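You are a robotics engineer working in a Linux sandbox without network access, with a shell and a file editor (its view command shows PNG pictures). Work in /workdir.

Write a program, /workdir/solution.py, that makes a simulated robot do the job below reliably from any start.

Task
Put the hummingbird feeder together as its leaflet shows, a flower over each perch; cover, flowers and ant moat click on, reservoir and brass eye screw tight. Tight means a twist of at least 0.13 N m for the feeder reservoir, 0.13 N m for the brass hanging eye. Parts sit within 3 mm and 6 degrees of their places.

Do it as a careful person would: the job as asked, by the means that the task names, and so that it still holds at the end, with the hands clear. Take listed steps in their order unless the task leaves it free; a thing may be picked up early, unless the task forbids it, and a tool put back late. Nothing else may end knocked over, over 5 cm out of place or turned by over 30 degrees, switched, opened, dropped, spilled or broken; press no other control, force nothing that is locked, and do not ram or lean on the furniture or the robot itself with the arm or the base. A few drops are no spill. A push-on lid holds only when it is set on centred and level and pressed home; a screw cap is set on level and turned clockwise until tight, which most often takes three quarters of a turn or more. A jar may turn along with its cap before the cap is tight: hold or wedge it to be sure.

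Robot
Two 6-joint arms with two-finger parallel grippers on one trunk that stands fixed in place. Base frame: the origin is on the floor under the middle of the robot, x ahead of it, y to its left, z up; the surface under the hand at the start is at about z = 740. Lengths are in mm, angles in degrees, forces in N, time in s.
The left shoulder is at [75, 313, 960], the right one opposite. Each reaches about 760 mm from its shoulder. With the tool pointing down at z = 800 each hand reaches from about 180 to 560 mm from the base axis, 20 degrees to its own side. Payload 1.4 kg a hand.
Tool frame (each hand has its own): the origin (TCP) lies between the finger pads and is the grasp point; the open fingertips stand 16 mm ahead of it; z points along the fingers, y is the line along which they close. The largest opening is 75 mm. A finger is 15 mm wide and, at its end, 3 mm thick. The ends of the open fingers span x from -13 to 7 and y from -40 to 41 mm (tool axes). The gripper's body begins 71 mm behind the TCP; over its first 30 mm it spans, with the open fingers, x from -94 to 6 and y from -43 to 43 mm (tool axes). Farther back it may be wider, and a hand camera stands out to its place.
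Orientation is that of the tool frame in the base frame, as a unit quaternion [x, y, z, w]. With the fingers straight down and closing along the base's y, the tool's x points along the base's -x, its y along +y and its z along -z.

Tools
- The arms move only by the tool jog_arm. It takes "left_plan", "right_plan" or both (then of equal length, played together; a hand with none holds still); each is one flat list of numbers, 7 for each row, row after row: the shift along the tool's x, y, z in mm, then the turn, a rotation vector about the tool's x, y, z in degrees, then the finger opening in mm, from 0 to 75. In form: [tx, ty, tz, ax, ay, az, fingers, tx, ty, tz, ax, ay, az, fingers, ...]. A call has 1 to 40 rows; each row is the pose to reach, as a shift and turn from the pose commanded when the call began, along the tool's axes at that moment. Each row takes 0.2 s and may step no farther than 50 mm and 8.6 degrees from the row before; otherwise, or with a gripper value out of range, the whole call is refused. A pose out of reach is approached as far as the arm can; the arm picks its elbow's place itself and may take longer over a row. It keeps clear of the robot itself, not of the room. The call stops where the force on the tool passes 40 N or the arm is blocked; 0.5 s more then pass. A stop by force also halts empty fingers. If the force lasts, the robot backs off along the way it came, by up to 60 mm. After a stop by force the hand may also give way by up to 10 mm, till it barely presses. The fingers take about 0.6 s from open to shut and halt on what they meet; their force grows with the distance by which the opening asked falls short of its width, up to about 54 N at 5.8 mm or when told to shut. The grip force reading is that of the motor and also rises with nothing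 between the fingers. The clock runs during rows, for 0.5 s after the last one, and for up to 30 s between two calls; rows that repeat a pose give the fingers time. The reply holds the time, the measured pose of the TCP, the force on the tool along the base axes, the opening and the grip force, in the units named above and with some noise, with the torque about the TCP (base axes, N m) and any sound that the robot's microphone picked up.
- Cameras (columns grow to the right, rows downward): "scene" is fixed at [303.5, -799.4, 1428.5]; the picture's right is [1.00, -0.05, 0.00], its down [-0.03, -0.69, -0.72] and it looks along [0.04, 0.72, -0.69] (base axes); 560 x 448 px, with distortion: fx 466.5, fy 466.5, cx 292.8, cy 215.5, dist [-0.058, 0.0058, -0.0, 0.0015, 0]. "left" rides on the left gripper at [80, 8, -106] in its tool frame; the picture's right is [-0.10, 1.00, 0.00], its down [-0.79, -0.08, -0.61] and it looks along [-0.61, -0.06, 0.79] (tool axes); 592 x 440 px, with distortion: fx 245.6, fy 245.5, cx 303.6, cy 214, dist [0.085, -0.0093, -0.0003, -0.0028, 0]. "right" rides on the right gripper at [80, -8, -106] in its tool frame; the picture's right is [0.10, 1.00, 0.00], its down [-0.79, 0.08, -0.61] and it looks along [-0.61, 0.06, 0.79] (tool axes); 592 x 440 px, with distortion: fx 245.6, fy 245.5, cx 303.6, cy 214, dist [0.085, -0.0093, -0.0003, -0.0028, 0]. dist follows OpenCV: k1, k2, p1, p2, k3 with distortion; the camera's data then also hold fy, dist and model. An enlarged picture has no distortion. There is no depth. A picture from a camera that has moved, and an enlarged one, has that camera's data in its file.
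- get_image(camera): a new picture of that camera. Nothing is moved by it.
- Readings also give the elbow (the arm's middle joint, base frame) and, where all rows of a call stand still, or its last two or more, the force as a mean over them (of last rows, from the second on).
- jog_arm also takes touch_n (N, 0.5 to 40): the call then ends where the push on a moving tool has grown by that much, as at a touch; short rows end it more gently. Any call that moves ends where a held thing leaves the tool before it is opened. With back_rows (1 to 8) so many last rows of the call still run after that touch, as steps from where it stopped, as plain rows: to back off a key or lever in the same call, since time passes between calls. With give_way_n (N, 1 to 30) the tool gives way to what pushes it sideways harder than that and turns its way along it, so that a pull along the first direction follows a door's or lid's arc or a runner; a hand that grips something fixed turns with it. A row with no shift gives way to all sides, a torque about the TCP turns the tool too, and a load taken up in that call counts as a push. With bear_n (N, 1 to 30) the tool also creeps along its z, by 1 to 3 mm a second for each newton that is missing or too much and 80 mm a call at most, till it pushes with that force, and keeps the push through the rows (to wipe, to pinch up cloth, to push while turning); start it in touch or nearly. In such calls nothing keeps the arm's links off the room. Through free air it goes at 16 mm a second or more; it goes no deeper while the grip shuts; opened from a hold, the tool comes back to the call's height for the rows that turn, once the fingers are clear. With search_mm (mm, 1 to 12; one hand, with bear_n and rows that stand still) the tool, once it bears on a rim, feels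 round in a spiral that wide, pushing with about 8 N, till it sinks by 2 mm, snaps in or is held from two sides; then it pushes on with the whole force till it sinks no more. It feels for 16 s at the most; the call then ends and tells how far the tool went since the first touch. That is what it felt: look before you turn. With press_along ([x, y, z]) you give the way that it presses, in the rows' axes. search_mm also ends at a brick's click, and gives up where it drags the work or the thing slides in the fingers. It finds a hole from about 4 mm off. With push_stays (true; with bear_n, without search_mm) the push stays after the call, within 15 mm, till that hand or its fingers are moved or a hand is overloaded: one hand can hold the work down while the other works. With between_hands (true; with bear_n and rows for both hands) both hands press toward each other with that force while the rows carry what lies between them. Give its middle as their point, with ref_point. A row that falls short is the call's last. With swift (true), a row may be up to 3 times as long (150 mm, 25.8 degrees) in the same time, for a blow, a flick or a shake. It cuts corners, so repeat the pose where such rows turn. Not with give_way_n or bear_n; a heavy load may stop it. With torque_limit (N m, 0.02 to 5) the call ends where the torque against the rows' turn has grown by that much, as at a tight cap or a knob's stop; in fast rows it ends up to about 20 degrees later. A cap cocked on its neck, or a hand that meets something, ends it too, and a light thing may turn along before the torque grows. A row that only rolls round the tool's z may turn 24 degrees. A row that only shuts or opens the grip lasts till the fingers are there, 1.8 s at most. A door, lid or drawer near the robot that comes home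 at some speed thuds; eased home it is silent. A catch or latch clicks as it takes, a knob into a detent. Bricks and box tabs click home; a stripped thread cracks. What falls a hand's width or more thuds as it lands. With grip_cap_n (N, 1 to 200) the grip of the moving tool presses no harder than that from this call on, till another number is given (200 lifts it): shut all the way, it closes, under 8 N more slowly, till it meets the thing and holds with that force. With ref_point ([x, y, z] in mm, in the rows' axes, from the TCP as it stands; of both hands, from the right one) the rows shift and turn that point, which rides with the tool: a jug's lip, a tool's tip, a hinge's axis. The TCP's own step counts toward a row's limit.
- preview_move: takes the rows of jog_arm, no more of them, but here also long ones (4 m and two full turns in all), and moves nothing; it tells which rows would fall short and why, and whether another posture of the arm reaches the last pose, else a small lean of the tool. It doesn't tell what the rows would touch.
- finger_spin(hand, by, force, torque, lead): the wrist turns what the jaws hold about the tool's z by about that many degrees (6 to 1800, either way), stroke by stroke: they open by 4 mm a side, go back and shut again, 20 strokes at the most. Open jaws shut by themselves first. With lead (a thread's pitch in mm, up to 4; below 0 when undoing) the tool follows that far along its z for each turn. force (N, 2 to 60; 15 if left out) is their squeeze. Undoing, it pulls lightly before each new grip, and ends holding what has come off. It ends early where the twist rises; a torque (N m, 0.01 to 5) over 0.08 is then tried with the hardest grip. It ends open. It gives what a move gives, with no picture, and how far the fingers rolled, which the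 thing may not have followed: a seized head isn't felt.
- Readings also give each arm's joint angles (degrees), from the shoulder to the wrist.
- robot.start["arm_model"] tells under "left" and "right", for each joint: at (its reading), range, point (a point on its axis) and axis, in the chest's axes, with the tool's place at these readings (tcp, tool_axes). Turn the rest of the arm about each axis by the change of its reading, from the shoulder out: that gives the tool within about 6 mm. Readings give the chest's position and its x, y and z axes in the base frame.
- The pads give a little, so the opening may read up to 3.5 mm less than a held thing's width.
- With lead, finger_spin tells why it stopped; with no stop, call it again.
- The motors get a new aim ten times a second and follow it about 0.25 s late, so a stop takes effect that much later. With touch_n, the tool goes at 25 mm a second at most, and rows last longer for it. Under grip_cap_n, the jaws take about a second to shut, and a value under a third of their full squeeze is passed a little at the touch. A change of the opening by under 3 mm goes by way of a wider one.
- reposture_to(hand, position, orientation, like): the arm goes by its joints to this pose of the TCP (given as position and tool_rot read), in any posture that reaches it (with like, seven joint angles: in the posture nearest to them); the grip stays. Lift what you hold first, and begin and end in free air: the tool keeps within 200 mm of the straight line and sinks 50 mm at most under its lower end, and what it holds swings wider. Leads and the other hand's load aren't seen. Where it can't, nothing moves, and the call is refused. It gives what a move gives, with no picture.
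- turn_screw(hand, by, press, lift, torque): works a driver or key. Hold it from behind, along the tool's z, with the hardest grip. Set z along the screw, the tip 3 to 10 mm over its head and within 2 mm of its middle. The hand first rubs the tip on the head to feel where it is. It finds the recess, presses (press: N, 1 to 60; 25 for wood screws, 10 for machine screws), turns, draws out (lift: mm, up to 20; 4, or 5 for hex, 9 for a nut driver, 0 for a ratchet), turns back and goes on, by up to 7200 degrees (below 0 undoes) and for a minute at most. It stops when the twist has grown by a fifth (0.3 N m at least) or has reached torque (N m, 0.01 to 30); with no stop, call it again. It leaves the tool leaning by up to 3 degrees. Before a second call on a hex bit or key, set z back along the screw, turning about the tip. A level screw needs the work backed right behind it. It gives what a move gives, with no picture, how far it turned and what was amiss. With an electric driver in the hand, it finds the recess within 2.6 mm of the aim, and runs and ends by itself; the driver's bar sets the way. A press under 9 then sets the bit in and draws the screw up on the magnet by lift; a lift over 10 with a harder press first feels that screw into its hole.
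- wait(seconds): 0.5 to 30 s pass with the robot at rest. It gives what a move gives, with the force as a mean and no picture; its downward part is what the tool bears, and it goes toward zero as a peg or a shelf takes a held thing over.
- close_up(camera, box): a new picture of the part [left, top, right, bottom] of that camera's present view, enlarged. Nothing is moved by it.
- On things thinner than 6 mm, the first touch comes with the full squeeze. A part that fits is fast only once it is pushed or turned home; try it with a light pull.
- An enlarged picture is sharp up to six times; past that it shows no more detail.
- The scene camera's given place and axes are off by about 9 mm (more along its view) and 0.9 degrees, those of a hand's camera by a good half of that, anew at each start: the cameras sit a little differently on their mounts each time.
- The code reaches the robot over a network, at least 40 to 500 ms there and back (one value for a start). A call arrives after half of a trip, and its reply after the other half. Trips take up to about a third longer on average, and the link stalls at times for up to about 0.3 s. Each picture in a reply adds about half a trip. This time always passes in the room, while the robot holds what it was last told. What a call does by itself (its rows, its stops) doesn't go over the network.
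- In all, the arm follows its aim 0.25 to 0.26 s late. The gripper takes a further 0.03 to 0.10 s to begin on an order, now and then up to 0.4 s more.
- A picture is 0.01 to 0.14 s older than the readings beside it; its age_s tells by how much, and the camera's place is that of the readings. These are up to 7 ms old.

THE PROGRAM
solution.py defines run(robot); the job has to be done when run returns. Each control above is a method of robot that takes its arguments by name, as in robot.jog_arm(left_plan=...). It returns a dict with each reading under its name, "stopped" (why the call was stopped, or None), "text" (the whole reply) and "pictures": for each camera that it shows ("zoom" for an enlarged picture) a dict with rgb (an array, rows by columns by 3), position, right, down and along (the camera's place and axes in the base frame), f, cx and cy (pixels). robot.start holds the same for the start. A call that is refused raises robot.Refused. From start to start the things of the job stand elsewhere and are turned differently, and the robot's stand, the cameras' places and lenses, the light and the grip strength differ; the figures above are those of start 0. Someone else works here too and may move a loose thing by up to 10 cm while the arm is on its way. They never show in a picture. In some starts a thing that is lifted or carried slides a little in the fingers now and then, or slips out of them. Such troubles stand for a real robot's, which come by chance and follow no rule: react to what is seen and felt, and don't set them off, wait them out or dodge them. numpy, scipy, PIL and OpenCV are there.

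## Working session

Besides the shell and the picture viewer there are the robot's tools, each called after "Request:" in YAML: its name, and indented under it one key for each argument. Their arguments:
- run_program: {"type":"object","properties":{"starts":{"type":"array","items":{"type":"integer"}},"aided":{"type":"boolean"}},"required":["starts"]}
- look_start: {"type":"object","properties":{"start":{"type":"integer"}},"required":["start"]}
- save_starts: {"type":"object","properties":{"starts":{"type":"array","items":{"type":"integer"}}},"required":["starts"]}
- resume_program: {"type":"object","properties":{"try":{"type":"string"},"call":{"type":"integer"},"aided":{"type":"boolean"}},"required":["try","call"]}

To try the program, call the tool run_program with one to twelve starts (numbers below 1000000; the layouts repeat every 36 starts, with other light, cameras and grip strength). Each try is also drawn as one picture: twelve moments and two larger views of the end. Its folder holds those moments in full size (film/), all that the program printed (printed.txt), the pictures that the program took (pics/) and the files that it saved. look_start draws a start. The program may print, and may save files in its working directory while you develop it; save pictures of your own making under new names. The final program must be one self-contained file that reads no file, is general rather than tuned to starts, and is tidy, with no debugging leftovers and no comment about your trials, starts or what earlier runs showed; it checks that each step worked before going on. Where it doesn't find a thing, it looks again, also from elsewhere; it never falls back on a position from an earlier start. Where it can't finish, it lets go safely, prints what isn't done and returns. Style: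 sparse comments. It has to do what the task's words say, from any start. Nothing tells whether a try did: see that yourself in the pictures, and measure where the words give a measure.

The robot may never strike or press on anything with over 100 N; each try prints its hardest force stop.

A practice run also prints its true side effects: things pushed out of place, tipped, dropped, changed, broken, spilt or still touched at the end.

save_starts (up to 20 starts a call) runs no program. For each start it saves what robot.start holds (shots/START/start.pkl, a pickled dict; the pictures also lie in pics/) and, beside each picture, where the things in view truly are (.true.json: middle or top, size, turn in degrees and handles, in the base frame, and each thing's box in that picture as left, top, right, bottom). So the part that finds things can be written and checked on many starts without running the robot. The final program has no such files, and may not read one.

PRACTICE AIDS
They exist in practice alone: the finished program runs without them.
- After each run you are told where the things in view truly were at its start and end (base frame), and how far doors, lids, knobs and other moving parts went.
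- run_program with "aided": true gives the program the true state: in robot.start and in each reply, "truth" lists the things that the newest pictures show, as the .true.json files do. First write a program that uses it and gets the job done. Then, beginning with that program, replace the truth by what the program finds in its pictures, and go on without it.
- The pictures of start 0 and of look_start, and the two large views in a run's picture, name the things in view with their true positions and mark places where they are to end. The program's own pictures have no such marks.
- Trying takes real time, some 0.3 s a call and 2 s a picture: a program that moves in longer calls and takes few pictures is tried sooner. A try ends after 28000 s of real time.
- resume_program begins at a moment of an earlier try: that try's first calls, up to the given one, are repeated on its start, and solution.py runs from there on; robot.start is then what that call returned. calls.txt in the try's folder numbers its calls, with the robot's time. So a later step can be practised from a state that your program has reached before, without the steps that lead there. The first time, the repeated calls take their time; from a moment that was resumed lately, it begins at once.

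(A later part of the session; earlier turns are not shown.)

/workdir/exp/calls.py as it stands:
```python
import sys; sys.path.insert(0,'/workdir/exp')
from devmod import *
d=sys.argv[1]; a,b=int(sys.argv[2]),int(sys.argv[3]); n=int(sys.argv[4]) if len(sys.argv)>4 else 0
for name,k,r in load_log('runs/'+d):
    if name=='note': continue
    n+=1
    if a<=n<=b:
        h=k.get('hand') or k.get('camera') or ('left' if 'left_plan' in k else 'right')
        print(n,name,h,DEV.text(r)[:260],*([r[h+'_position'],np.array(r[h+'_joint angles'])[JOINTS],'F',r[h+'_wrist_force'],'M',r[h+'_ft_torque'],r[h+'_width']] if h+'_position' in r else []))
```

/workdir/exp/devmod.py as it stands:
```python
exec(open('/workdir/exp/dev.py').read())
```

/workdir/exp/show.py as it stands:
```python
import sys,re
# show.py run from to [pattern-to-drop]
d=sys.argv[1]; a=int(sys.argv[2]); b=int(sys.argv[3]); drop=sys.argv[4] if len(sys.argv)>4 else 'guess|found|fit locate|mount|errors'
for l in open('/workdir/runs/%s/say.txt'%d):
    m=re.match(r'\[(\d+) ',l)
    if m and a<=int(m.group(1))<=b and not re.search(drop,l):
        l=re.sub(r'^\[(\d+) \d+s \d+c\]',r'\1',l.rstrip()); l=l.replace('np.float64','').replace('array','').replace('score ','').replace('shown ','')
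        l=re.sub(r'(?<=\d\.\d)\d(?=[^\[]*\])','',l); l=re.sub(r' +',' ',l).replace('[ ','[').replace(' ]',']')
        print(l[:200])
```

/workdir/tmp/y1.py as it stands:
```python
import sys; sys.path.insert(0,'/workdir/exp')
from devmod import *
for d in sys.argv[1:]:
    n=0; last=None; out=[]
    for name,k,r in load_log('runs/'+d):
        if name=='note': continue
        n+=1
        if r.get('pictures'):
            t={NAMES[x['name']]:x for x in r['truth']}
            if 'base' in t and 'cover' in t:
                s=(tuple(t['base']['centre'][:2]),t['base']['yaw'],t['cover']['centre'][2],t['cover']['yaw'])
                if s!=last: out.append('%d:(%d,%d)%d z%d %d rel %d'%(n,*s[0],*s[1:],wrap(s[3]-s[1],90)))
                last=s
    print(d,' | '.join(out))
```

View /workdir/tmp/m.png

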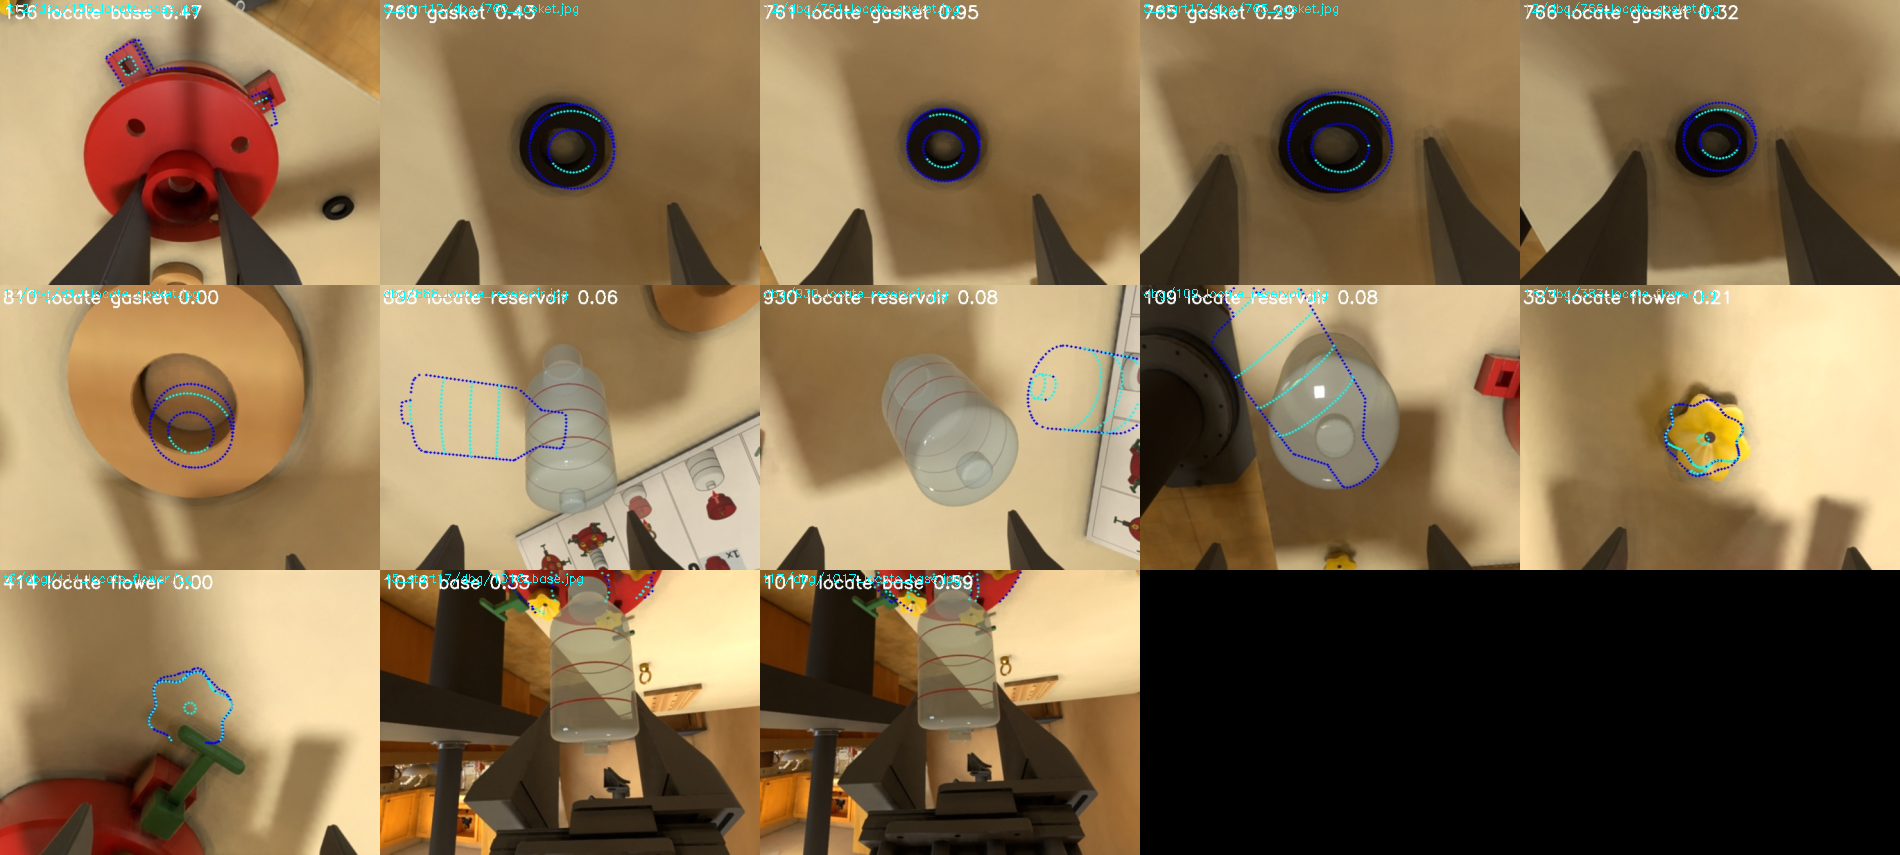

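```bash
cd /workdir && F='guess|mount|errors|settle|fit track|shows|fit seated res|fit held|fit base|found|at grasp|peck|fit perch|fit flower|fit locate'; python3 exp/show.py 045_start3 74 600 "$F" | cut -c1-160; echo; python3 exp/show.py 045_start4 74 280 "$F" | cut -c1-160
```

```text
74 base stays 15.1
74 ===== cover
78 plan cover [330. 203. 756.] tilt 0 cost 0.6 left lean 0 w 42 open 64 tool 0 > 0
81 fit cover 0.95 0.99 [0.1 -1.3 0.5 -0.2 -0.2 -0.7]
84 fit cover 0.91 0.96 [-0.2 -1.0 -0.0 -0.2 -0.0 0.0]
90 gripped 40.0 of 42.0
108 HEARD snap
108 down [-0.3 0.8 0.0 -0.4 0.4 0.0] [0.4 -1.7 3.6]
113 fit holes 0.98 0.99 [0.0 0.0 -0. -0.0 -0. 0.4]
113 cover turn 1.9
114 fit seated cover 0.98 0.99 [0.0 0.0 0.0 -0.1 -0.0 -0.0]
114 ===== perch
118 plan perch [240. 19. 747.] tilt 23 cost 2.3 left lean 0 w 14 open 36 tool 23 > 0
128 gripped 13.0 of 14.0
134 hold 0.61, other 0.67
150 down [0.0 0.2 -0.3 0.5 -0.0 -0.2] [0.3 0.6 3.6]
151 push 2 [-0.0 0.2 -0.3 0.5 0.0 -0.2] [0. 0.5 5.3] 0
157 fit seated perch 0.96 0.77 [0.0 0.4 1.4 -4.0 2.3 0.0]
157 ===== perch
161 plan perch [227. -76. 747.] tilt 23 cost 3.8 left lean -20 w 14 open 36 tool 3 > 20
162 route left spare 15.5 ends 4.1 stops 1
171 gripped 12.6 of 14.0
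203 hold 0.68, other 0.69
240 down [-0.8 0.3 1.1 -0.4 -1.0 -0.0] [-0.4 -0.5 0.6]
241 push 2 [-0.9 0.5 -0.7 -0.4 -1.1 -0.0] [-0.7 1.1 4.1] 0
247 fit seated perch 0.97 0.68 [0.6 -0.2 0.7 2.4 3.8 -0.0]
247 ===== perch
252 plan perch [240. -301. 751.] tilt 92 cost 47.9 right lean 120 w 45 open 67 tool 30 > 30 VIA [485. -183.]
252 route right spare 5.3 ends -1.0 stops 1
261 plan perch [234. -304. 758.] tilt 91 cost 40.1 left lean 40 w 14 open 36 tool 52 > 22 VIA [238. 159.]
262 route left spare 19.6 ends -12.6 stops 1
262 refused [-34.8 9.8 91.8 77.7 91.1 -34.4] [72.5 44.2 97.7 -16.5 88.3 -12.1]
264 TROUBLE the left arm fell short steer:135 < jump:106 < travel:50 < fetch:125 < fit_part:135 < step:344
266 route left spare 20.3 ends 0.5 stops 1
304 move base [290. 50.] 9.6 for 13.2 []
304 plan base [394. 5. 767.] tilt 0 cost 0.6 left lean 0 w 42 open 64 tool 0 > 0
315 gripped 39.9 of 42.0
322 set down base [290. 50.] [-1.3 0.3 0.1 0.0 0. -0.0] [0.6 0. 5.8]
328 ===== perch
333 plan perch [239. -301. 751.] tilt 91 cost 47.5 right lean 110 w 45 open 54 tool 23 > 23 VIA [437. -100.]
333 route right spare 5.8 ends -9.4 stops 1
333 refused [-14.0 0.4 140.6 38.6 87.0 45.1] [-36.4 7.2 148.4 30.4 64.9 36.5]
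347 gripped 48.6 of 45.0
352 plan perch [236. -301. 752.] tilt 91 cost 49.7 right lean 120 w 45 open 59 tool 32 > 32 VIA [437. -100.]
352 route right spare 5.6 ends -2.7 stops 1
366 gripped 47.9 of 45.0
371 plan perch [233. -301. 752.] tilt 91 cost 49.3 right lean 120 w 45 open 59 tool 31 > 31 VIA [437. -100.]
371 route right spare 5.6 ends -5.4 stops 1
380 plan perch [231. -306. 751.] tilt 88 cost 38.1 right lean -70 w 14 open 36 tool 19 > 52 VIA [425. -126.]
380 route right spare 4.2 ends -10.7 stops 2
381 refused [38.7 -17.3 137.6 59.8 105.6 -54.2] [39.1 -1.3 152.2 30.3 106.4 -55.0]
382 TROUBLE the right arm fell short steer:135 < jump:106 < travel:50 < fetch:125 < fit_part:135 < step:344
384 route right spare 7.0 ends -1.2 stops 1
422 base stays 0.2
422 ===== perch
427 plan perch [235. -301. 752.] tilt 91 cost 31.3 left lean 40 w 17.3 open 26.3 tool 48 > 26 VIA [348. 265.]
433 plan perch [230. -294. 757.] tilt 167 cost 49.9 right lean -170 w 14 open 36 tool 23 > 23 VIA [461. -79.]
438 plan perch [235. -298. 749.] tilt 85 cost 36.2 right lean -90 w 17.3 open 26.3 tool 23 > 23 VIA [259. -146.]
442 plan perch [233. -292. 748.] tilt 3 cost 11.7 right lean 10 w 14 open 36 tool 12 > 10 VIA [448. -123.]
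446 plan perch [233. -298. 753.] tilt 86 cost 23.4 right lean -60 w 17.3 open 26.3 tool 28 > 45 VIA [449. -122.]
455 plan perch [235. -297. 757.] tilt 72 cost 20.8 right lean -50 w 14 open 28 tool 25 > 32 VIA [447. -124.]
459 plan perch [232. -290. 752.] tilt 81 cost 25.0 right lean 50 w 17.3 open 26.3 tool 31 > 35 VIA [426. -104.]
459 route right spare -16.1 ends 6.9 stops 3
465 TROUBLE the perch could not be taken fetch:138 < fit_part:135 < step:344 < assemble:369
504 base stays 0.2
504 ===== perch
509 plan perch [235. -301. 752.] tilt 91 cost 39.3 right lean -110 w 17.3 open 26.3 tool 29 > 29 VIA [440. -107.]
509 route right spare -30.6 ends 23.2 stops 3
515 plan perch [234. -290. 745.] tilt 3 cost 13.3 right lean 20 w 14 open 28 tool 20 > 3 VIA [432. -123.]
519 plan perch [234. -298. 751.] tilt 82 cost 46.6 right lean 110 w 17.3 open 26.3 tool 39 > 39 VIA [410. -111.]
566 move base [290. 50.] 9.1 for 12.1 []
566 plan base [289. 50. 767.] tilt 0 cost 0.5 left lean 0 w 42 open 64 tool 0 > 0
575 gripped 41.1 of 42.0
584 set down base [290. 50.] [-2.6 0.6 -0.1 -0.2 0.2 0.0] [0.9 1.5 7.1]
590 ===== perch
590 TROUBLE no hand can get there easiest:84 < viewpoint:94 < visit:59 < examine:165 < fetch:122 < fit_part:135
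592 end

76 plan cover [427. 189. 757.] tilt 0 cost 13.5 right lean -30 w 42 open 64 tool 30 > 30
80 fit cover 0.86 1.00 [-1.5 -0.0 1.5 -0.3 0.4 0.3]
82 fit cover 0.85 1.00 [-0.2 -0.5 -0.1 -0.1 0.0 -0.0]
88 gripped 41.2 of 42.0
106 down [-0.0 0.0 1.0 -0.2 0.1 0.0] [1. 0.6 2.3]
107 HEARD snap
107 push 5 [-1.1 -0.3 -0.7 -0.3 0.3 0.0] [-0.3 0.5 6.3] 1
112 fit holes 0.64 1.00 [0.0 -0.1 -0.0 0.0 -0.0 1.7]
112 cover turn 3.2
113 fit seated cover 0.66 1.00 [-0.0 -0.7 0.2 0.0 -0.3 -0.6]
113 ===== perch
117 plan perch [381. -94. 747.] tilt 23 cost 4.0 right lean 0 w 14 open 36 tool 23 > 0
131 gripped 12.9 of 14.0
167 down [-0.4 -0.3 1.5 -0.0 -0.4 0.3] [-0.9 -0.6 1.6]
168 push 2 [-1.0 -0.6 -0.1 -0.1 -0.2 0.3] [3.3 1.9 6.] 0
174 fit seated perch 0.98 0.88 [-0.8 -1.1 3.4 -0.7 -5.8 -0.4]
174 ===== perch
177 plan perch [585. -232. 754.] tilt 2 cost 15.8 right lean 10 w 14 open 23 tool 9 > 10 VIA [365. -289.]
186 gripped 13.3 of 14.0
194 set down perch [365. -289.] [-3.5 0.6 -0.1 0.1 0.5 -0.0] [0.7 -0.8 6.9]
200 plan perch [361. -311. 747.] tilt 22 cost 4.9 right lean -10 w 14 open 36 tool 12 > 10
212 gripped 13.2 of 14.0
214 no goal [inf inf inf] [(1.6), (1.6), (1.6)]
220 set down perch [357. -318.] [-0.1 0.1 -0.0 -0.3 0.3 0.2] [0.6 0.9 6.8]
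226 plan perch [367. -301. 747.] tilt 23 cost 5.0 right lean -10 w 14 open 36 tool 13 > 10
237 gripped 12.8 of 14.0
242 hold 0.71, other 0.74
269 hold 0.69, other 0.71
277 TROUBLE out of the right arm's reach follow:142 < glide:159 < land:67 < enter:111 < fit_part:138 < step:344
278 TROUBLE out of the right arm's reach follow:142 < glide:159 < clear_hands:352 < assemble:365
279 TROUBLE out of the right arm's reach follow:142 < glide:159 < clear_hands:352 < assemble:365
280 TROUBLE out of the right arm's reach follow:142 < glide:159 < clear_hands:352 < assemble:365
```

```bash
cd /workdir && python3 exp/calls.py 045_start3 262 264 | cut -c1-420; python3 exp/calls.py 045_start11 533 534 | cut -c1-420;  python3 exp/calls.py 045_start2 1107 1110 | cut -c1-420; python3 exp/calls.py 045_start16 837 839 | cut -c1-420; python3 exp/calls.py 045_start4 270 277 | cut -c1-200; grep -h -i refus runs/045_start*/calls.txt | head
```

```text
262 reposture_to right  [303.6, -477.6, 994.8] [-34.    8.5  91.2  73.5  86.3 -29.8] F [-1.7, 0.7, 0.0] M [-0.02, -0.09, -0.02] 67.0
263 jog_arm left  [398.3, -108.5, 841.5] [ 51.4  36.8  96.7   3.4  88.8 -17. ] F [-0.3, -0.7, 1.4] M [0.1, -0.04, 0.01] 74.8
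264 jog_arm left left hand out of reach, approached as far as the arm can: row 5 (row 5: the arm would meet the robot's body; short by 15.0 mm and 2.0 degrees) [242.4, -236.8, 819.8] [ 71.7  43.2  98.3 -14.6  88.5 -12.1] F [1.5, 0.0, 1.9] M [0.06, -0.04, -0.01] 74.8
533 close_up right 2.50 times; it has an f, cx and cy of its own
534 jog_arm right right hand out of reach, approached as far as the arm can: row 5 (row 5: the arm would meet the robot's body; short by 4.0 mm and 6.0 degrees) [251.9, -225.9, 821.9] [ 39.6   4.2 142.1  35.8  99.6 -60.7] F [-0.5, -0.1, -0.2] M [0.05, 0.04, -0.01] 74.9
1107 jog_arm right  [318.0, -6.3, 972.5] [ 50.1  22.9  77.7  70.3  80.4 -59.4] F [1.3, 0.6, 0.8] M [-0.02, -0.02, 0.02] 58.1
1108 jog_arm right  [316.7, -7.8, 968.9] [ 50.1  23.3  77.9  70.6  80.2 -59.5] F [0.0, -0.7, 0.6] M [0.04, -0.06, 0.0] 58.1
1109 jog_arm right  [316.5, -7.6, 969.0] [ 50.1  23.3  77.9  70.6  80.2 -59.4] F [0.5, 0.7, 4.5] M [-0.01, 0.1, 0.0] 3.8
1110 jog_arm right right hand out of reach, approached as far as the arm can: row 1 (row 1: the arm can't take that pose from this posture; short by 0.0 mm and 3.0 degrees) [317.0, -7.4, 969.5] [ 50.1  23.2  77.9  70.6  80.3 -59.4] F [1.5, 0.3, 1.2] M [-0.01, 0.01, 0.02] 7.7
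837 close_up left 3.49 times; it has an f, cx and cy of its own
838 reposture_to left  [294.6, 83.2, 933.0] [ 57.5  17.5  99.5  62.3 111.8 -29.1] F [1.7, 0.4, 2.2] M [0.0, -0.07, 0.04] 75.2
839 reposture_to left  [337.5, 91.4, 908.3] [ 57.8  20.7 108.4  44.7 129.2 -32.1] F [-5.3, 3.7, 28.0] M [-0.42, -1.09, 0.07] 75.2
270 close_up right 1.07 times; it has an f, cx and cy of its own
271 jog_arm right  [552.1, -142.8, 792.8] [ 16.6  74.7  27.1  79.4 101.3  83.4] F [-3.7, -2.1, -0.5] M [-0.05, -0.08, -0.06] 12.8
272 jog_arm right  [565.9, -138.5, 804.1] [ 16.6  74.7  24.4  78.5 101.3  83.3] F [-3.7, -1.8, 0.1] M [0.01, 0.03, 0.0] 12.8
273 jog_arm right  [561.8, -140.1, 802.8] [ 16.6  74.8  24.6  79.4 101.4  83.3] F [1.2, 1.3, -0.5] M [0.02, -0.02, -0.02] 12.8
274 jog_arm right  [575.8, -136.6, 815.7] [ 16.5  75.8  19.8  79.6 101.4  83.3] F [-0.7, -0.2, 0.6] M [0.02, 0.02, 0.0] 12.8
275 jog_arm right  [554.0, -142.5, 798.3] [ 16.6  75.7  23.8  81.4 101.4  83.3] F [0.2, 0.4, -1.0] M [0.02, 0.0, -0.03] 12.8
276 jog_arm right  [567.2, -137.6, 811.5] [ 16.7  75.8  20.7  80.9 101.4  83.3] F [-1.6, -1.6, 0.9] M [0.0, 0.05, -0.01] 12.8
277 jog_arm right  [563.7, -138.8, 786.9] [ 16.7  78.3  21.2  79.6 101.4  83.3] F [-3.0, -0.3, 2.6] M [-0.02, -0.03, 0.03] 12.8
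```

```bash
cd /workdir && F='guess|mount|errors|settle|fit track|found|at grasp|fit perch|fit flower|fit locate'; python3 exp/show.py 045_start16 690 1090 "$F" | cut -c1-150 | grep -v "shows \(perch\|flower\) ... 0\.[6-9]\|shows \(perch\|flower\) .... \(0\.[6-9]\|1\.\)\|fit base 0\.[89]\|fit ring\|fit held\|peck"; python3 tmp/y1.py 045_start16 045_start2 | cut -c1-900
```

```text
738 down [-1.3 0.4 6.3 -0.2 0.0 0.8] [0.8 -0.4 3.]
741 stroke reservoir 209 of [210] False [2.4 -1.2 1.7] [-0.2 0.0 0.0]
743 fit base 0.75 0.43 [3.3 3.8 0.5 -0.1 0.3 -8.3]
744 turned 209 False
749 regrip reservoir span 220 width 54.1 of 56.0 True
752 stroke reservoir 216 of [217] False [2.8 -1.8 1.4] [0.0 0.2 0.]
755 turned 425 False
761 regrip reservoir span 220 width 54.6 of 56.0 True
764 stroke reservoir 216 of [217] False [1.8 -1.2 1.7] [-0.0 0.1 0.0]
767 turned 641 False
774 regrip reservoir span 210 width 54.7 of 56.0 True
776 stroke reservoir 27 of [28.] False [-0.8 0.3 4.6] [-0.0 -0.2 0.0]
779 turned 668 False
783 regrip reservoir span 210 width 54.2 of 56.0 True
786 stroke reservoir 78 of [129] True [0.4 1.2 2.6] [-0.0 0.0 -0.1]
788 stroke reservoir 1 of [130] True [-0.7 -0.3 3.6] [0.0 -0.1 -0.0]
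792 cover turn 1.3
793 turned 747 True
794 base stays 0.1
794 ===== moat
798 plan moat [446. 436. 761.] tilt 0 cost 0.9 left lean -10 w 53 open 75 tool 10 > 10
801 fit moat 0.97 1.00 [-0.4 -0.2 0.3 -0.0 0.1 0.8]
804 fit moat 0.97 1.00 [0.7 0.0 0.6 -0.0 -0.0 0.2]
811 gripped 51.0 of 53.0
830 down [0.0 0.1 1.1 0.2 1.0 0.0] [0.4 0. 3.5]
831 HEARD snap, pop
831 push 6 [0.0 0.4 -0.3 0.3 1.0 0.0] [0.6 1.6 8.9] 1
837 fit seated moat 0.97 0.97 [0.9 0.9 0.1 -0.4 0.2 -0.1]
837 shows moat 0.98 0.94
837 route left spare 2.2 ends -1.4 stops 2
839 TROUBLE the left arm did not get there jump:109 < travel:50 < press:183 < secure:203 < step:338 < assemble:369
878 shows flower 0.04 0.00
878 shows moat 0.30 1.00
878 shows eye 0.00 0.00
879 route left spare 12.3 ends -1.1 stops 1
882 fit base 0.28 0.48 [-0.1 -1.2 -0.6 -0.2 -0.3 0.9]
887 HEARD snap
887 pressed cover [-0.6 1.4 1.4 -0.0 0.2 0.0] [-4. 1.1 5.] 1
889 base stays 2.0
889 ===== eye
893 plan eye [224. 142. 760.] tilt 0 cost 4.0 left lean 20 w 28.3 open 50.3 tool 20 > 20
896 fit eye 0.93 1.00 [0.7 0.0 0.2 -0.2 -0.4 -0.4]
899 fit eye 0.89 1.00 [-0.6 -0.6 0.7 -0.2 -0.3 0.0]
903 gripped 27.8 of 28.3
906 refused [17.8 -21.0 126.4 65.1 69.2 101.2] [48.7 9.6 84.1 83.7 112.1 -95.9]
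916 fit top 0.94 0.54 [-0.3 0.9 0.8 -0.1 -0.0 -0.0]
936 down [0.7 0.1 4.5 0.4 0.0 0.3] [-0.4 0.1 4.7]
938 HEARD pop
938 stroke eye 6 of [7] False [1.1 -1.3 2.7] [-0.0 -0.0 0.0]
941 turned 6 False
942 route left spare 1.8 ends 3.3 stops 2
950 HEARD snap
950 pressed cover [0.3 1.1 1.7 -0.2 0.1 0.2] [-3.3 1.8 4.4] 1
952 base stays 2.2
960 fit top 0.97 0.75 [0.8 0.0 0.2 -0.4 0.1 -0.0]
963 regrip eye span 70 width 4.2 of 4.7 False
965 stroke eye 69 of [70] False [-2.4 1.9 0.8] [0. -0.0 0.0]
968 turned 75 False
972 fit top 0.99 0.74 [0.4 0.4 -0.0 -0.2 0.2 -0.0]
973 regrip eye span 180 width 4.0 of 4.7 True
977 stroke eye 174 of [175] False [2.3 -1.5 0.1] [0.0 -0.0 0.0]
980 turned 250 False
984 fit top 0.97 0.75 [-0.0 0.3 0.0 -0.2 0.2 -0.0]
986 regrip eye span 180 width 4.1 of 4.7 True
990 stroke eye 175 of [175] False [-2.8 1.9 -2.3] [-0.0 -0.0 0.0]
993 turned 424 False
997 fit top 0.96 0.75 [-0.1 0.0 -0.1 -0.3 0.2 0.0]
999 regrip eye span 190 width 4.2 of 4.7 True
1003 stroke eye 188 of [189] False [-2.8 1.4 -1.2] [-0.0 0.0 0.0]
1006 turned 613 False
1010 fit top 0.97 0.75 [0.1 -0.0 0.0 -0.3 0.2 -0.0]
1014 regrip eye span 180 width 3.8 of 4.7 True
1018 stroke eye 174 of [175] False [-2.4 2.4 -1.2] [0.0 -0.0 0.0]
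1021 turned 787 False
1025 fit top 0.96 0.75 [-0.1 0.1 0.0 -0.3 0.3 -0.0]
1027 regrip eye span 190 width 4.0 of 4.7 True
1031 stroke eye 174 of [175] False [-2.5 1.5 -1.5] [0. -0.0 0.0]
1034 turned 962 False
1038 fit top 0.95 0.75 [-0.0 0.0 -0.0 -0.3 0.2 -0.0]
1040 regrip eye span 190 width 4.0 of 4.7 True
1043 stroke eye 41 of [42.] False [2.6 -2.1 2.] [0.0 0.0 0.0]
1045 fit base 1.00 0.21 [0.6 -0.3 -0.1 -0.0 0.0 -0.7]
1046 turned 1003 False
1049 fit top 0.97 0.75 [0.1 -0.3 -0.0 -0.2 0.2 0.0]
1051 regrip eye span 150 width 4.1 of 4.7 True
1052 HEARD pop
1054 stroke eye 109 of [129] True [1.3 -0.3 4.] [-0.0 0.1 0.0]
1056 stroke eye 3 of [40] True [1.5 -0.3 3.] [-0.0 0.1 0.0]
1059 turned 1116 True
1060 route left spare 3.3 ends 3.6 stops 3
1069 HEARD snap
1069 pressed cover [0.2 0.9 1.7 -0.1 0.0 0.4] [-2.9 0.9 3.6] 1
1076 shows flower 0.28 0.32
1076 shows moat 0.82 0.91
1076 shows eye 0.97 0.72
1080 shows perch 0.00 0.00
1080 shows flower 0.00 0.00
1080 shows moat 0.78 0.96
1080 shows eye 0.96 0.70
1082 cover turn -4.4
1082 final cover -4.359366720027069
1082 TROUBLE no hand can get there easiest:84 < press:181 < step:343 < assemble:369
045_start16 6:(362,79)97 z756 79 rel -18 | 92:(362,79)97 z800 80 rel -17 | 95:(362,79)97 z816 -82 rel 1 | 99:(362,79)97 z789 -80 rel 3 | 110:(362,81)97 z778 -81 rel 2 | 148:(361,83)98 z778 -80 rel 2 | 235:(352,110)91 z778 -88 rel 1 | 310:(352,110)91 z778 -87 rel 2 | 366:(351,110)91 z778 -88 rel 1 | 378:(350,110)91 z778 -87 rel 2 | 461:(351,110)91 z778 -88 rel 1 | 504:(351,111)91 z778 -88 rel 1 | 587:(350,110)91 z778 -88 rel 1 | 624:(346,112)90 z778 -88 rel 2 | 653:(350,111)90 z778 -88 rel 2 | 665:(352,109)90 z778 -88 rel 2 | 743:(354,112)81 z778 -97 rel 2 | 754:(355,108)78 z779 -101 rel 1 | 758:(354,109)78 z778 -101 rel 1 | 766:(353,106)74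 z779 -104 rel 2 | 770:(353,106)74 z778 -104 rel 2 | 778:(353,107)73 z778 -105 rel 2 | 790:(355,107)71 z778 -108 rel 1 | 836:(354,107)71 z777 -108 rel 1 | 845:(396,92)69 z779 -109 rel 2 | 882:(400,90)67 z779 -113 rel 0 | 893:(401,89)67 z778 -114 rel -1 
045_start2 6:(399,-27)66 z756 83 rel 17 | 88:(398,-32)64 z756 83 rel 19 | 91:(326,7)46 z756 83 rel 37 | 101:(330,1)45 z756 83 rel 38 | 117:(330,1)45 z800 83 rel 38 | 120:(330,1)45 z816 -133 rel 2 | 124:(330,1)45 z787 -134 rel 1 | 134:(328,1)45 z778 -134 rel 1 | 172:(330,0)45 z778 -134 rel 1 | 188:(329,0)45 z778 -134 rel 1 | 380:(328,0)44 z778 -134 rel 2 | 406:(328,-1)44 z778 -134 rel 2 | 496:(325,0)46 z778 -133 rel 1 | 604:(323,-2)43 z778 -135 rel 2 | 681:(323,-2)44 z778 -135 rel 1 | 724:(323,-3)44 z778 -135 rel 1 | 771:(323,-4)43 z778 -135 rel 2 | 842:(322,-3)43 z778 -135 rel 2 | 853:(321,-6)39 z779 -139 rel 2 | 857:(320,-6)39 z778 -139 rel 2 | 865:(321,-6)38 z778 -141 rel 1 | 877:(322,-5)36 z778 -142 rel 2 | 890:(324,-6)30 z778 -151 rel -1 | 899:(323,-3)30 z779 -151 rel -1 | 902:(323,-4)30 z779 -151 rel -1 | 914:(324,-4)30 z778 -151 rel -1 | 971:(324,-5)30 z778 -151 rel -1 | 986:(323,-
```

```bash
cd /workdir && head -qn1 runs/045_start{2,6,16,17}/say.txt; F='guess|mount|errors|settle|fit track|found|at grasp|fit perch|fit flower|fit locate|shows|fit base|fit ring|fit held|peck|fit top|regrip|turned|fit seated'; python3 exp/show.py 045_start2 840 1400 "$F" | cut -c1-120;  python3 tmp/y1.py 045_start2 | tr '|' '\n' | awk -F: '$1>=877' | awk '{printf "%s %s; ", $1,$NF}'; echo; for s in 6 17; do grep -h "HEARD\|pry\|straight\|cover turn\|pressed\|=====" runs/045_start$s/say.txt | sed -n '/reservoir/,$p' | cut -d']' -f2 | cut -c1-28 | tr '\n' ';'; echo; done
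```

```text
[0 0s 1c] pry 4
[0 0s 1c] pry 0
[0 0s 1c] pry 0
[0 0s 1c] pry 0
840 HEARD snap
840 stroke reservoir 104 of [105] False [2.1 -1.3 2.5] [-0.2 -0.0 0.0]
851 stroke reservoir 216 of [217] False [2.5 -2.4 1.5] [0.1 0.2 0.0]
863 stroke reservoir 209 of [210] False [2. -2.2 3.] [-0.0 0.1 0.0]
875 stroke reservoir 146 of [147.] False [2.1 -2.3 4.4] [-0.2 0.2 0.0]
886 stroke reservoir 69 of [129] True [0.2 -0.3 2.7] [-0.0 0.0 0.]
888 stroke reservoir 1 of [130] True [0.5 -0.7 1.5] [-0.0 -0.0 -0.0]
893 cover turn -0.6
894 pry 1.5 [-0.6 2.7 -0.1 -0.8 -0.7 -0.0] [2.6 -4.5 12.9] 0
895 pry 3 [-0.1 5.9 1.1 -1.8 -0.6 0.2] [2.2 -4.1 11.8] 0
896 pry 4.5 [1.3 10.3 2.6 -3.2 -0.3 0.4] [2. -5.1 13.3] 0
900 cover turn -0.8
902 cover turn -1.1
904 cover turn -0.8
906 straightened 0
908 cover turn -1.0
910 base stays 2.5
910 ===== moat
914 plan moat [566. 326. 761.] tilt 0 cost 2.6 left lean -20 w 53 open 75 tool 20 > 20
917 fit moat 0.96 1.00 [-0.8 -1.3 -1.1 -0.2 0.1 -0.2]
920 fit moat 0.97 1.00 [-0.4 1.2 -0.3 -0.1 0.2 0.1]
924 gripped 51.0 of 53.0
980 down [-0.1 0.7 1.5 -0.5 0.5 -0.0] [-0.7 0.3 4.3]
981 HEARD snap
981 push 6 [-0.0 1.8 0.4 -0.1 0.3 0.0] [-0.3 -0.3 9.5] 1
987 base stays 2.5
987 ===== eye
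991 plan eye [270. 336. 760.] tilt 0 cost 3.1 left lean -20 w 28.3 open 50.3 tool 20 > 20
994 fit eye 0.92 1.00 [-0.0 2.5 3.4 0.2 0.1 -0.2]
997 fit eye 0.95 1.00 [-0.7 1.2 1.3 -0.1 -0.1 -0.0]
1001 gripped 27.2 of 28.3
1025 down [-0.8 1.5 5.0 0.9 0.4 0.0] [0.7 0.6 4.9]
1027 HEARD pop
1027 stroke eye 69 of [70] False [-1.6 1.8 1.8] [0. 0.0 0.0]
1031 route left spare 1.9 ends 3.4 stops 1
1038 HEARD snap
1038 pressed cover [1.2 1.4 3.2 -0.3 -0.2 0.2] [-2.9 3.4 3.6] 1
1040 base stays 1.7
1041 route right spare -1.6 ends 30.0 stops 1
1055 stroke eye 210 of [210] False [-0.6 -1.5 -1.] [0.0 -0.0 0.0]
1069 stroke eye 174 of [175] False [2. 1.6 0.3] [0.0 -0.0 0.0]
1080 HEARD pop
1084 stroke eye 174 of [175] False [2.6 1.8 0.6] [-0.0 -0.0 0.0]
1097 HEARD snap
1097 pressed cover [0.0 1.5 2.8 0.0 -0.0 -0.0] [1.5 2. 3.9] 1
1099 base stays 1.5
1110 TROUBLE the right arm fell short steer:135 < rest:212 < grip:209 < tighten:298 < step:343 < assemble:369
1149 base stays 1.2
1164 stroke eye 167 of [168] False [-2.5 -2.1 -1.3] [0. -0.0 0.0]
1178 stroke eye 174 of [175] False [2.7 1.7 1.2] [-0.0 -0.0 0.0]
1191 stroke eye 34 of [35.] False [-1.9 -1.5 -0.8] [-0.0 0.0 0.0]
1202 HEARD pop
1203 stroke eye 101 of [129] True [-0.1 1.1 3.4] [-0.1 0.0 -0.0]
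1205 stroke eye 3 of [50] True [0.1 1.5 4.5] [-0.1 -0.0 -0.0]
1209 route right spare 1.7 ends 3.5 stops 3
1212 HEARD snap
1219 pressed cover [-1.6 -0.2 1.7 -0.2 0.0 0.1] [-1.4 1.5 2.8] 1
1232 cover turn -7.5
1232 final cover -7.508051242324541
1234 end
877:(322,-5)36 2; 890:(324,-6)30 -1; 899:(323,-3)30 -1; 902:(323,-4)30 -1; 914:(324,-4)30 -1; 971:(324,-5)30 -1; 986:(323,-5)30 -1; 1029:(324,-5)30 -2; 1034:(324,-5)30 -2; 1044:(325,-6)29 -2; 1057:(327,-9)15 -2; 1071:(324,-10)15 -2; 1086:(323,-11)15 -7; 1103:(323,-11)15 -7; 1116:(322,-14)12 -6; 1166:(320,-14)10 -6; 1180:(318,-16)8 -6; 1193:(317,-19)6 -7; 1207:(316,-20)4 -8; 1214:(322,-22)4 -8; 
 ===== reservoir; cover turn 0.3; ===== moat; HEARD snap; ===== eye; HEARD pop; HEARD snap; pressed cover [ 0.98  1.45 ; HEARD pop; HEARD snap; pressed cover [-0.07  0.97 ; cover turn -0.9;
 ===== reservoir; cover turn 0.0; ===== moat; HEARD snap; ===== eye; HEARD pop; HEARD snap; pressed cover [-1.02 -0.63 ; cover turn 0.2;
```

```bash
cd /workdir && F='guess|mount|errors|settle|fit track|shows|fit seated res|fit held|fit base|found|at grasp|peck|fit perch|fit flower|fit locate|hold 0|down|push 2'; python3 exp/show.py 045_start5 74 850 "$F" | cut -c1-135
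```

```text
74 move base [390. 150.] 41.6 for 42.2 ['reservoir']
78 plan reservoir [349. 158. 802.] tilt 0 cost 0.2 left lean 0 w 56 open 75 tool 0 > 0
81 fit reservoir 0.56 1.00 [-1.7 -1.7 0.5 0.3 -0.2 -0.1]
82 plan reservoir [344. 146. 791.] tilt 0 cost 0.1 left lean 0 w 56 open 75 tool 0 > 0
85 fit reservoir 0.19 1.00 [0.2 2.4 0.6 0.3 -0.3 -0.6]
86 plan reservoir [346. 155. 802.] tilt 0 cost 0.1 left lean 0 w 56 open 75 tool 0 > 0
89 fit reservoir 0.54 1.00 [0.1 2.7 1.0 0.3 -0.0 0.6]
93 fit reservoir 0.11 1.00 [-0.2 1.7 0.7 0.3 0.0 -0.6]
100 gripped 53.5 of 56.0
109 TROUBLE the reservoir is not where it was locate:135 < examine:166 < fetch:122 < move_base:168 < arrange:332 < step:340
148 move base [365. 150.] 37.1 for 41.8 ['reservoir']
151 plan reservoir [345. 158. 803.] tilt 0 cost 0.2 left lean 0 w 56 open 75 tool 0 > 0
154 fit reservoir 0.53 1.00 [0.8 1.7 0.1 -0.4 0.6 1.0]
155 plan reservoir [352. 164. 795.] tilt 0 cost 0.1 left lean 0 w 56 open 75 tool 0 > 0
158 fit reservoir 0.20 1.00 [1.2 2.0 -1.9 0.4 -0.6 1.2]
162 fit reservoir 0.51 1.00 [-0.6 -2.9 1.2 -0.6 0.5 -0.1]
164 plan reservoir [352. 162. 796.] tilt 0 cost 0.2 left lean 0 w 56 open 75 tool 0 > 0
167 fit reservoir 0.04 1.00 [0.1 -1.4 -0.0 0.0 -0.3 0.1]
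171 fit reservoir 0.57 1.00 [-0.8 0.5 1.4 0.4 0.4 -0.2]
177 gripped 54.5 of 56.0
186 plan reservoir [341. 159. 802.] tilt 0 cost 0.3 left lean 0 w 56 open 75 tool 0 > 0
189 fit reservoir 0.53 1.00 [0.9 -0.2 0.9 -0.0 0.8 0.2]
190 plan reservoir [353. 158. 792.] tilt 0 cost 0.3 left lean 0 w 56 open 75 tool 0 > 0
193 fit reservoir 0.18 1.00 [-0.3 1.1 -0.3 0.1 -0.1 1.4]
194 plan reservoir [344. 160. 802.] tilt 0 cost 0.3 left lean 0 w 56 open 75 tool 0 > 0
197 fit reservoir 0.53 1.00 [-2.9 -0.0 1.1 -0.1 0.8 1.4]
200 fit reservoir 0.54 1.00 [-0.5 -0.3 -0.1 -0.0 0.8 0.2]
202 plan reservoir [350. 159. 795.] tilt 0 cost 1.1 left lean 0 w 56 open 75 tool 0 > 0
205 fit reservoir 0.05 1.00 [-0.9 0.4 0.2 -0.0 -0.0 -0.4]
206 TROUBLE the reservoir could not be taken fetch:138 < move_base:168 < arrange:332 < step:340 < assemble:369
245 base stays 41.5
245 ===== cover
248 plan cover [412. 344. 757.] tilt 0 cost 0.7 left lean 0 w 42 open 64 tool 0 > 0
251 fit cover 0.96 0.98 [-0.9 0.4 -0.1 0.1 -0.1 -0.0]
254 fit cover 0.95 0.95 [-0.7 -0.0 -0.8 0.1 -0.0 0.0]
259 gripped 40.4 of 42.0
277 push 5 [-1.9 0.5 -1.3 -0.1 -0.4 0.1] [-0.2 0.5 6.2] 0
278 HEARD snap
278 push 10 [-2.3 0.7 -3.2 -0.0 -0.2 0.1] [1.2 -1.2 11.9] 1
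283 fit holes 0.96 0.99 [-0.0 -0.0 -0. -0.0 0.0 0.0]
283 cover turn 1.6
284 fit seated cover 0.96 1.00 [-0.1 -0.1 0.0 -0.2 0.1 0.0]
284 ===== perch
288 plan perch [631. -57. 747.] tilt 22 cost 22.1 left lean -40 w 14 open 36 tool 45 > 22 VIA [336. 302.]
302 gripped 12.6 of 14.0
318 plan perch [345. 294. 747.] tilt 23 cost 2.2 left lean -10 w 14 open 36 tool 13 > 10
328 gripped 13.2 of 14.0
360 fit seated perch 0.93 0.76 [-0.6 -0.7 0.7 3.4 -0.5 0.4]
360 ===== perch
365 plan perch [354. -40. 747.] tilt 22 cost 3.7 left lean 0 w 14 open 36 tool 22 > 0
378 gripped 12.9 of 14.0
463 fit seated perch 1.00 0.91 [-2.4 0.4 2.9 -0.9 -4.6 0.2]
463 ===== perch
467 plan perch [337. -189. 746.] tilt 24 cost 11.9 right lean 20 w 14 open 36 tool 4 > 3 VIA [363. 62.]
479 gripped 12.7 of 14.0
494 plan perch [350. 52. 747.] tilt 23 cost 2.4 left lean -10 w 14 open 36 tool 13 > 10
504 gripped 13.1 of 14.0
537 fit seated perch 0.93 0.77 [-0.2 0.9 0.6 -4.0 0.8 0.0]
537 ===== perch
541 plan perch [512. -359. 747.] tilt 24 cost 13.6 right lean 20 w 14 open 36 tool 4 > 18 VIA [336. 61.]
550 gripped 12.9 of 14.0
566 plan perch [352. 47. 747.] tilt 23 cost 3.7 left lean -20 w 14 open 36 tool 3 > 20
577 gripped 12.8 of 14.0
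612 fit seated perch 0.95 0.69 [0.3 -0.1 1.0 0.8 4.3 -0.0]
612 ===== flower
616 plan flower [622. 7. 750.] tilt 0 cost 17.4 left lean -40 w 27 open 49 tool 40 > 40 VIA [350. 295.]
630 gripped 23.7 of 27.0
676 base stays 21.7
676 ===== flower
679 TROUBLE the flower is not where it was locate:135 < examine:166 < fetch:122 < fit_part:135 < step:344 < assemble:369
718 base stays 21.7
718 ===== flower
721 plan flower [345. 9. 751.] tilt 0 cost 1.5 left lean -10 w 27 open 49 tool 10 > 10
733 gripped 23.7 of 27.0
835 HEARD snap
835 push 12 [-3.6 0.9 -2.3 -0.4 -1.0 -0.2] [0.2 -0.6 9.6] 1
841 fit seated flower 0.81 0.90 [-3.0 0.8 2.4 -0.3 -1.7 -0.0]
841 ===== flower
847 end
```

```bash
cd /workdir && F='guess|mount|errors|settle|fit track|shows|fit seated res|fit held|fit base|found|at grasp|peck|fit perch|fit flower|fit locate|hold 0|push 2'; python3 exp/show.py 045_start7 200 560 "$F" | cut -c1-125;  python3 exp/show.py 045_start7 680 1020 'guess|mount|errors|settle|fit track|found|at grasp|fit flower|fit locate|shows' | grep -A32 "fit seated flower" | tail -33 | cut -c1-170; python3 exp/show.py 045_start17 420 505 "$F" | cut -c1-125
```

```text
209 gripped 12.8 of 14.0
269 down [-0.7 -0.0 -0.3 1.0 1.1 0.1] [1.9 1. 7.4]
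276 fit seated perch 0.07 0.72 [-1.2 0.9 1.4 2.4 -1.3 -0.2]
276 TROUBLE the perch is not on its seat check_fit:171 < fit_part:159 < step:344 < assemble:369
314 move base [315. 125.] 14.6 for 15.6 []
314 plan base [476. -39. 767.] tilt 0 cost 2.8 left lean 10 w 42 open 64 tool 10 > 10
327 gripped 40.8 of 42.0
335 set down base [315. 125.] [-0.6 1.0 -1.2 0.0 0.0 -0.3] [-0.1 -0.9 3.9]
341 ===== perch
344 plan perch [477. 51. 750.] tilt 79 cost 21.6 right lean -50 w 17.3 open 31.3 tool 33 > 35 VIA [389. -79.]
352 plan perch [476. 48. 749.] tilt 85 cost 28.0 right lean -60 w 17.3 open 26.3 tool 31 > 45 VIA [479. -4.]
365 gripped 0.3 of 17.3
371 plan perch [482. 62. 754.] tilt 90 cost 24.4 right lean 50 w 17.3 open 39.3 tool 41 > 35 VIA [306. -299.]
376 plan perch [484. 58. 756.] tilt 171 cost 48.0 left lean 170 w 14 open 36 tool 2 > 2 VIA [406. -54.]
381 plan perch [484. 64. 752.] tilt 88 cost 24.0 right lean 50 w 17.3 open 31.3 tool 39 > 35 VIA [306. -299.]
386 plan perch [485. 58. 756.] tilt 170 cost 48.1 left lean -170 w 14 open 36 tool 3 > 3 VIA [408. -57.]
391 plan perch [480. 60. 758.] tilt 89 cost 23.3 right lean 50 w 17.3 open 39.3 tool 39 > 35 VIA [306. -299.]
396 TROUBLE the perch could not be taken fetch:138 < fit_part:135 < step:344 < assemble:369
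435 base stays 2.0
435 ===== perch
438 plan perch [482. 60. 750.] tilt 78 cost 22.6 right lean 50 w 17.3 open 26.3 tool 32 > 35 VIA [306. -299.]
443 plan perch [484. 58. 756.] tilt 170 cost 47.7 left lean 170 w 14 open 36 tool 2 > 2 VIA [405. -53.]
448 plan perch [484. 65. 753.] tilt 90 cost 24.5 right lean 50 w 17.3 open 31.3 tool 41 > 35 VIA [306. -299.]
453 plan perch [484. 58. 756.] tilt 170 cost 48.0 left lean -170 w 14 open 36 tool 3 > 3 VIA [408. -57.]
458 plan perch [482. 63. 753.] tilt 87 cost 24.2 right lean 50 w 17.3 open 31.3 tool 40 > 35 VIA [306. -299.]
463 plan perch [486. 53. 757.] tilt 76 cost 24.6 right lean 50 w 17.3 open 39.3 tool 35 > 35 VIA [306. -299.]
467 plan perch [485. 58. 756.] tilt 170 cost 47.6 left lean 170 w 14 open 36 tool 0 > 0 VIA [408. -57.]
472 TROUBLE the perch could not be taken fetch:138 < fit_part:135 < step:344 < assemble:369
511 base stays 1.9
511 ===== perch
514 plan perch [485. 60. 752.] tilt 1 cost 1.0 left lean 0 w 14 open 36 tool 1 > 0
518 plan perch [482. 62. 754.] tilt 87 cost 23.9 right lean 50 w 17.3 open 39.3 tool 39 > 35 VIA [306. -299.]
523 plan perch [485. 58. 756.] tilt 171 cost 48.0 left lean 170 w 14 open 36 tool 2 > 2 VIA [405. -53.]
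528 plan perch [485. 65. 752.] tilt 85 cost 22.9 right lean 50 w 17.3 open 39.3 tool 35 > 35 VIA [306. -299.]
533 plan perch [485. 58. 756.] tilt 170 cost 47.9 left lean 170 w 14 open 36 tool 1 > 1 VIA [406. -54.]
538 plan perch [485. 65. 753.] tilt 89 cost 24.0 right lean 50 w 17.3 open 39.3 tool 39 > 35 VIA [306. -299.]
543 plan perch [484. 58. 756.] tilt 171 cost 43.8 left lean 130 w 14 open 23 tool 42 > 40 VIA [304. 446.]
548 TROUBLE the perch is not where it was locate:135 < sight:86 < fetch:127 < fit_part:135 < step:344 < assemble:369
815 fit seated flower 0.83 0.96 [-2.2 -2.4 3.4 1.5 0.2 1.2]
815 ===== flower
815 plan flower [540. -170. 751.] tilt 0 cost 3.1 right lean 0 w 27 open 49 tool 0 > 0
827 gripped 23.7 of 27.0
829 fit held flower 0.86 0.66 [2.3 -0.3 0.8 0.3 -0.2 -0.6]
832 hold 0.61, other 0.69
832 fit held flower 0.69 0.68 [4.0 0.1 -3.9 -0.3 4.7 -0.0]
833 fit base 0.91 0.61 [3.3 -0.8 1.5 -0. -0.0 0.0]
838 fit base 0.97 0.59 [0.7 1.1 0.5 -0.0 -0.2 1.2]
845 peck flower [0. 0.] rise -0.0 [1.4 1.4 5.0] [0.6 0.4 1.8] [0.6 0.4 1.2] [0.9 0.8 -0.4] F [1.2 2.1 13.3]
856 peck flower [-0.7 0.5] rise -1.1 [0.3 1.8 2.1] [-0.1 1.2 0.8] [-0.2 1.1 0.5] [0.0 1.6 -1.4] F [1.7 2.9 12.4]
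858 hold 0.74, other 0.73
858 fit held flower 0.74 0.66 [-0.4 -0.2 0.1 0.7 -0.6 -0.4]
859 fit base 0.96 0.59 [-0.3 0.4 0.5 -0.0 0.0 0.0]
862 peck flower [0. 0.] rise -0.0 [1.1 1.5 4.2] [0.3 0.5 1.4] [0.4 0.6 1.3] [0.4 0.6 -0.5] F [0.1 2.6 12.2]
873 peck flower [-1. 0.5] rise -1.1 [-1.0 0.4 6.3] [-2. -0.8 1.2] [-1.8 -0.6 0.6] [-2.6 -1.5 -1.4] F [-1.4 -1.6 7.5]
883 peck flower [-1. 0.5] rise -1.6 [-0.7 1.1 1.4] [0.1 2.2 0.3] [-0.2 1.7 -0.7] [0.2 2.3 -0.2] [0.1 2.1 -1.9] F [2.5 3.3 14.4]
885 hold 0.71, other 0.72
885 fit held flower 0.71 0.66 [-0.1 -0.2 0.1 0.5 -0.2 -0.1]
886 fit base 0.98 0.59 [0.4 0.3 0.1 -0.1 -0.1 0.]
895 peck flower [0. 0.] rise -0.0 [0.4 0.7 2.4] [0.1 0.4 1.3] [0.1 0.5 1.3] [0.1 0.5 -0.5] F [1.1 2.4 12.6]
905 peck flower [-1. 0.5] rise -1.1 [-0.4 1.0 3.7] [-0.9 0.4 3.2] [-1.6 -0.5 -1.4] F [2.2 3.8 12.2]
916 peck flower [-1.2 0.2] rise -1.6 [-1.0 0.6 1.1] [-1.0 0.5 0.1] [-1.5 0. -0.1] [-0.9 0.6 -2.0] F [0.9 3.2 12.2]
919 hold 0.66, other 0.70
919 fit held flower 0.66 0.68 [-0.0 -0.1 0.0 0.2 -0.0 0.0]
920 fit base 0.97 0.60 [-0.1 -0.3 0.3 -0.0 -0.0 -0.0]
930 peck flower [0. 0.] rise -0.0 [2.0 2.7 8.6] [-0.6 -0.6 2.0] [-0.6 -0.6 1.2] [-0.9 -0.9 0.8] [-0.5 -0.5 -0.8] F [0.8 1.4 11.3]
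937 peck flower [-0.5 0.5] rise -0.8 [0.4 1.5 3.5] [-1.0 -0.2 0.9] [-0.6 0.2 0.5] [-0.8 -0. -1.7] F [-0.1 0.8 10.5]
943 peck flower [-0.5 0.7] rise -1.2 [-0.0 1.0 1.6] [0.3 1.4 0.9] [0.1 1.2 -1.7] F [1.4 1.9 14.2]
945 hold 0.70, other 0.72
945 fit held flower 0.70 0.66 [-0.0 -0.1 0.0 0.0 0.0 -0.0]
946 fit base 0.97 0.60 [-0.4 -0.2 0.3 -0.0 0.0 0.0]
955 peck flower [0. 0.] rise -0.0 [0.9 1.2 3.2] [0.6 0.9 1.5] [0.5 0.8 1.0] [0.5 0.8 -0.9] F [1.5 2.2 12.7]
427 gripped 12.7 of 17.3
471 move base [440. 150.] 25.3 for 30.5 []
471 plan base [436. 151. 767.] tilt 0 cost 0.7 left lean 0 w 42 open 64 tool 0 > 0
483 gripped 41.1 of 42.0
492 set down base [440. 150.] [-0.7 -0. -0.5 -0.0 0.1 0.0] [1.1 0.5 3.1]
498 ===== perch
```

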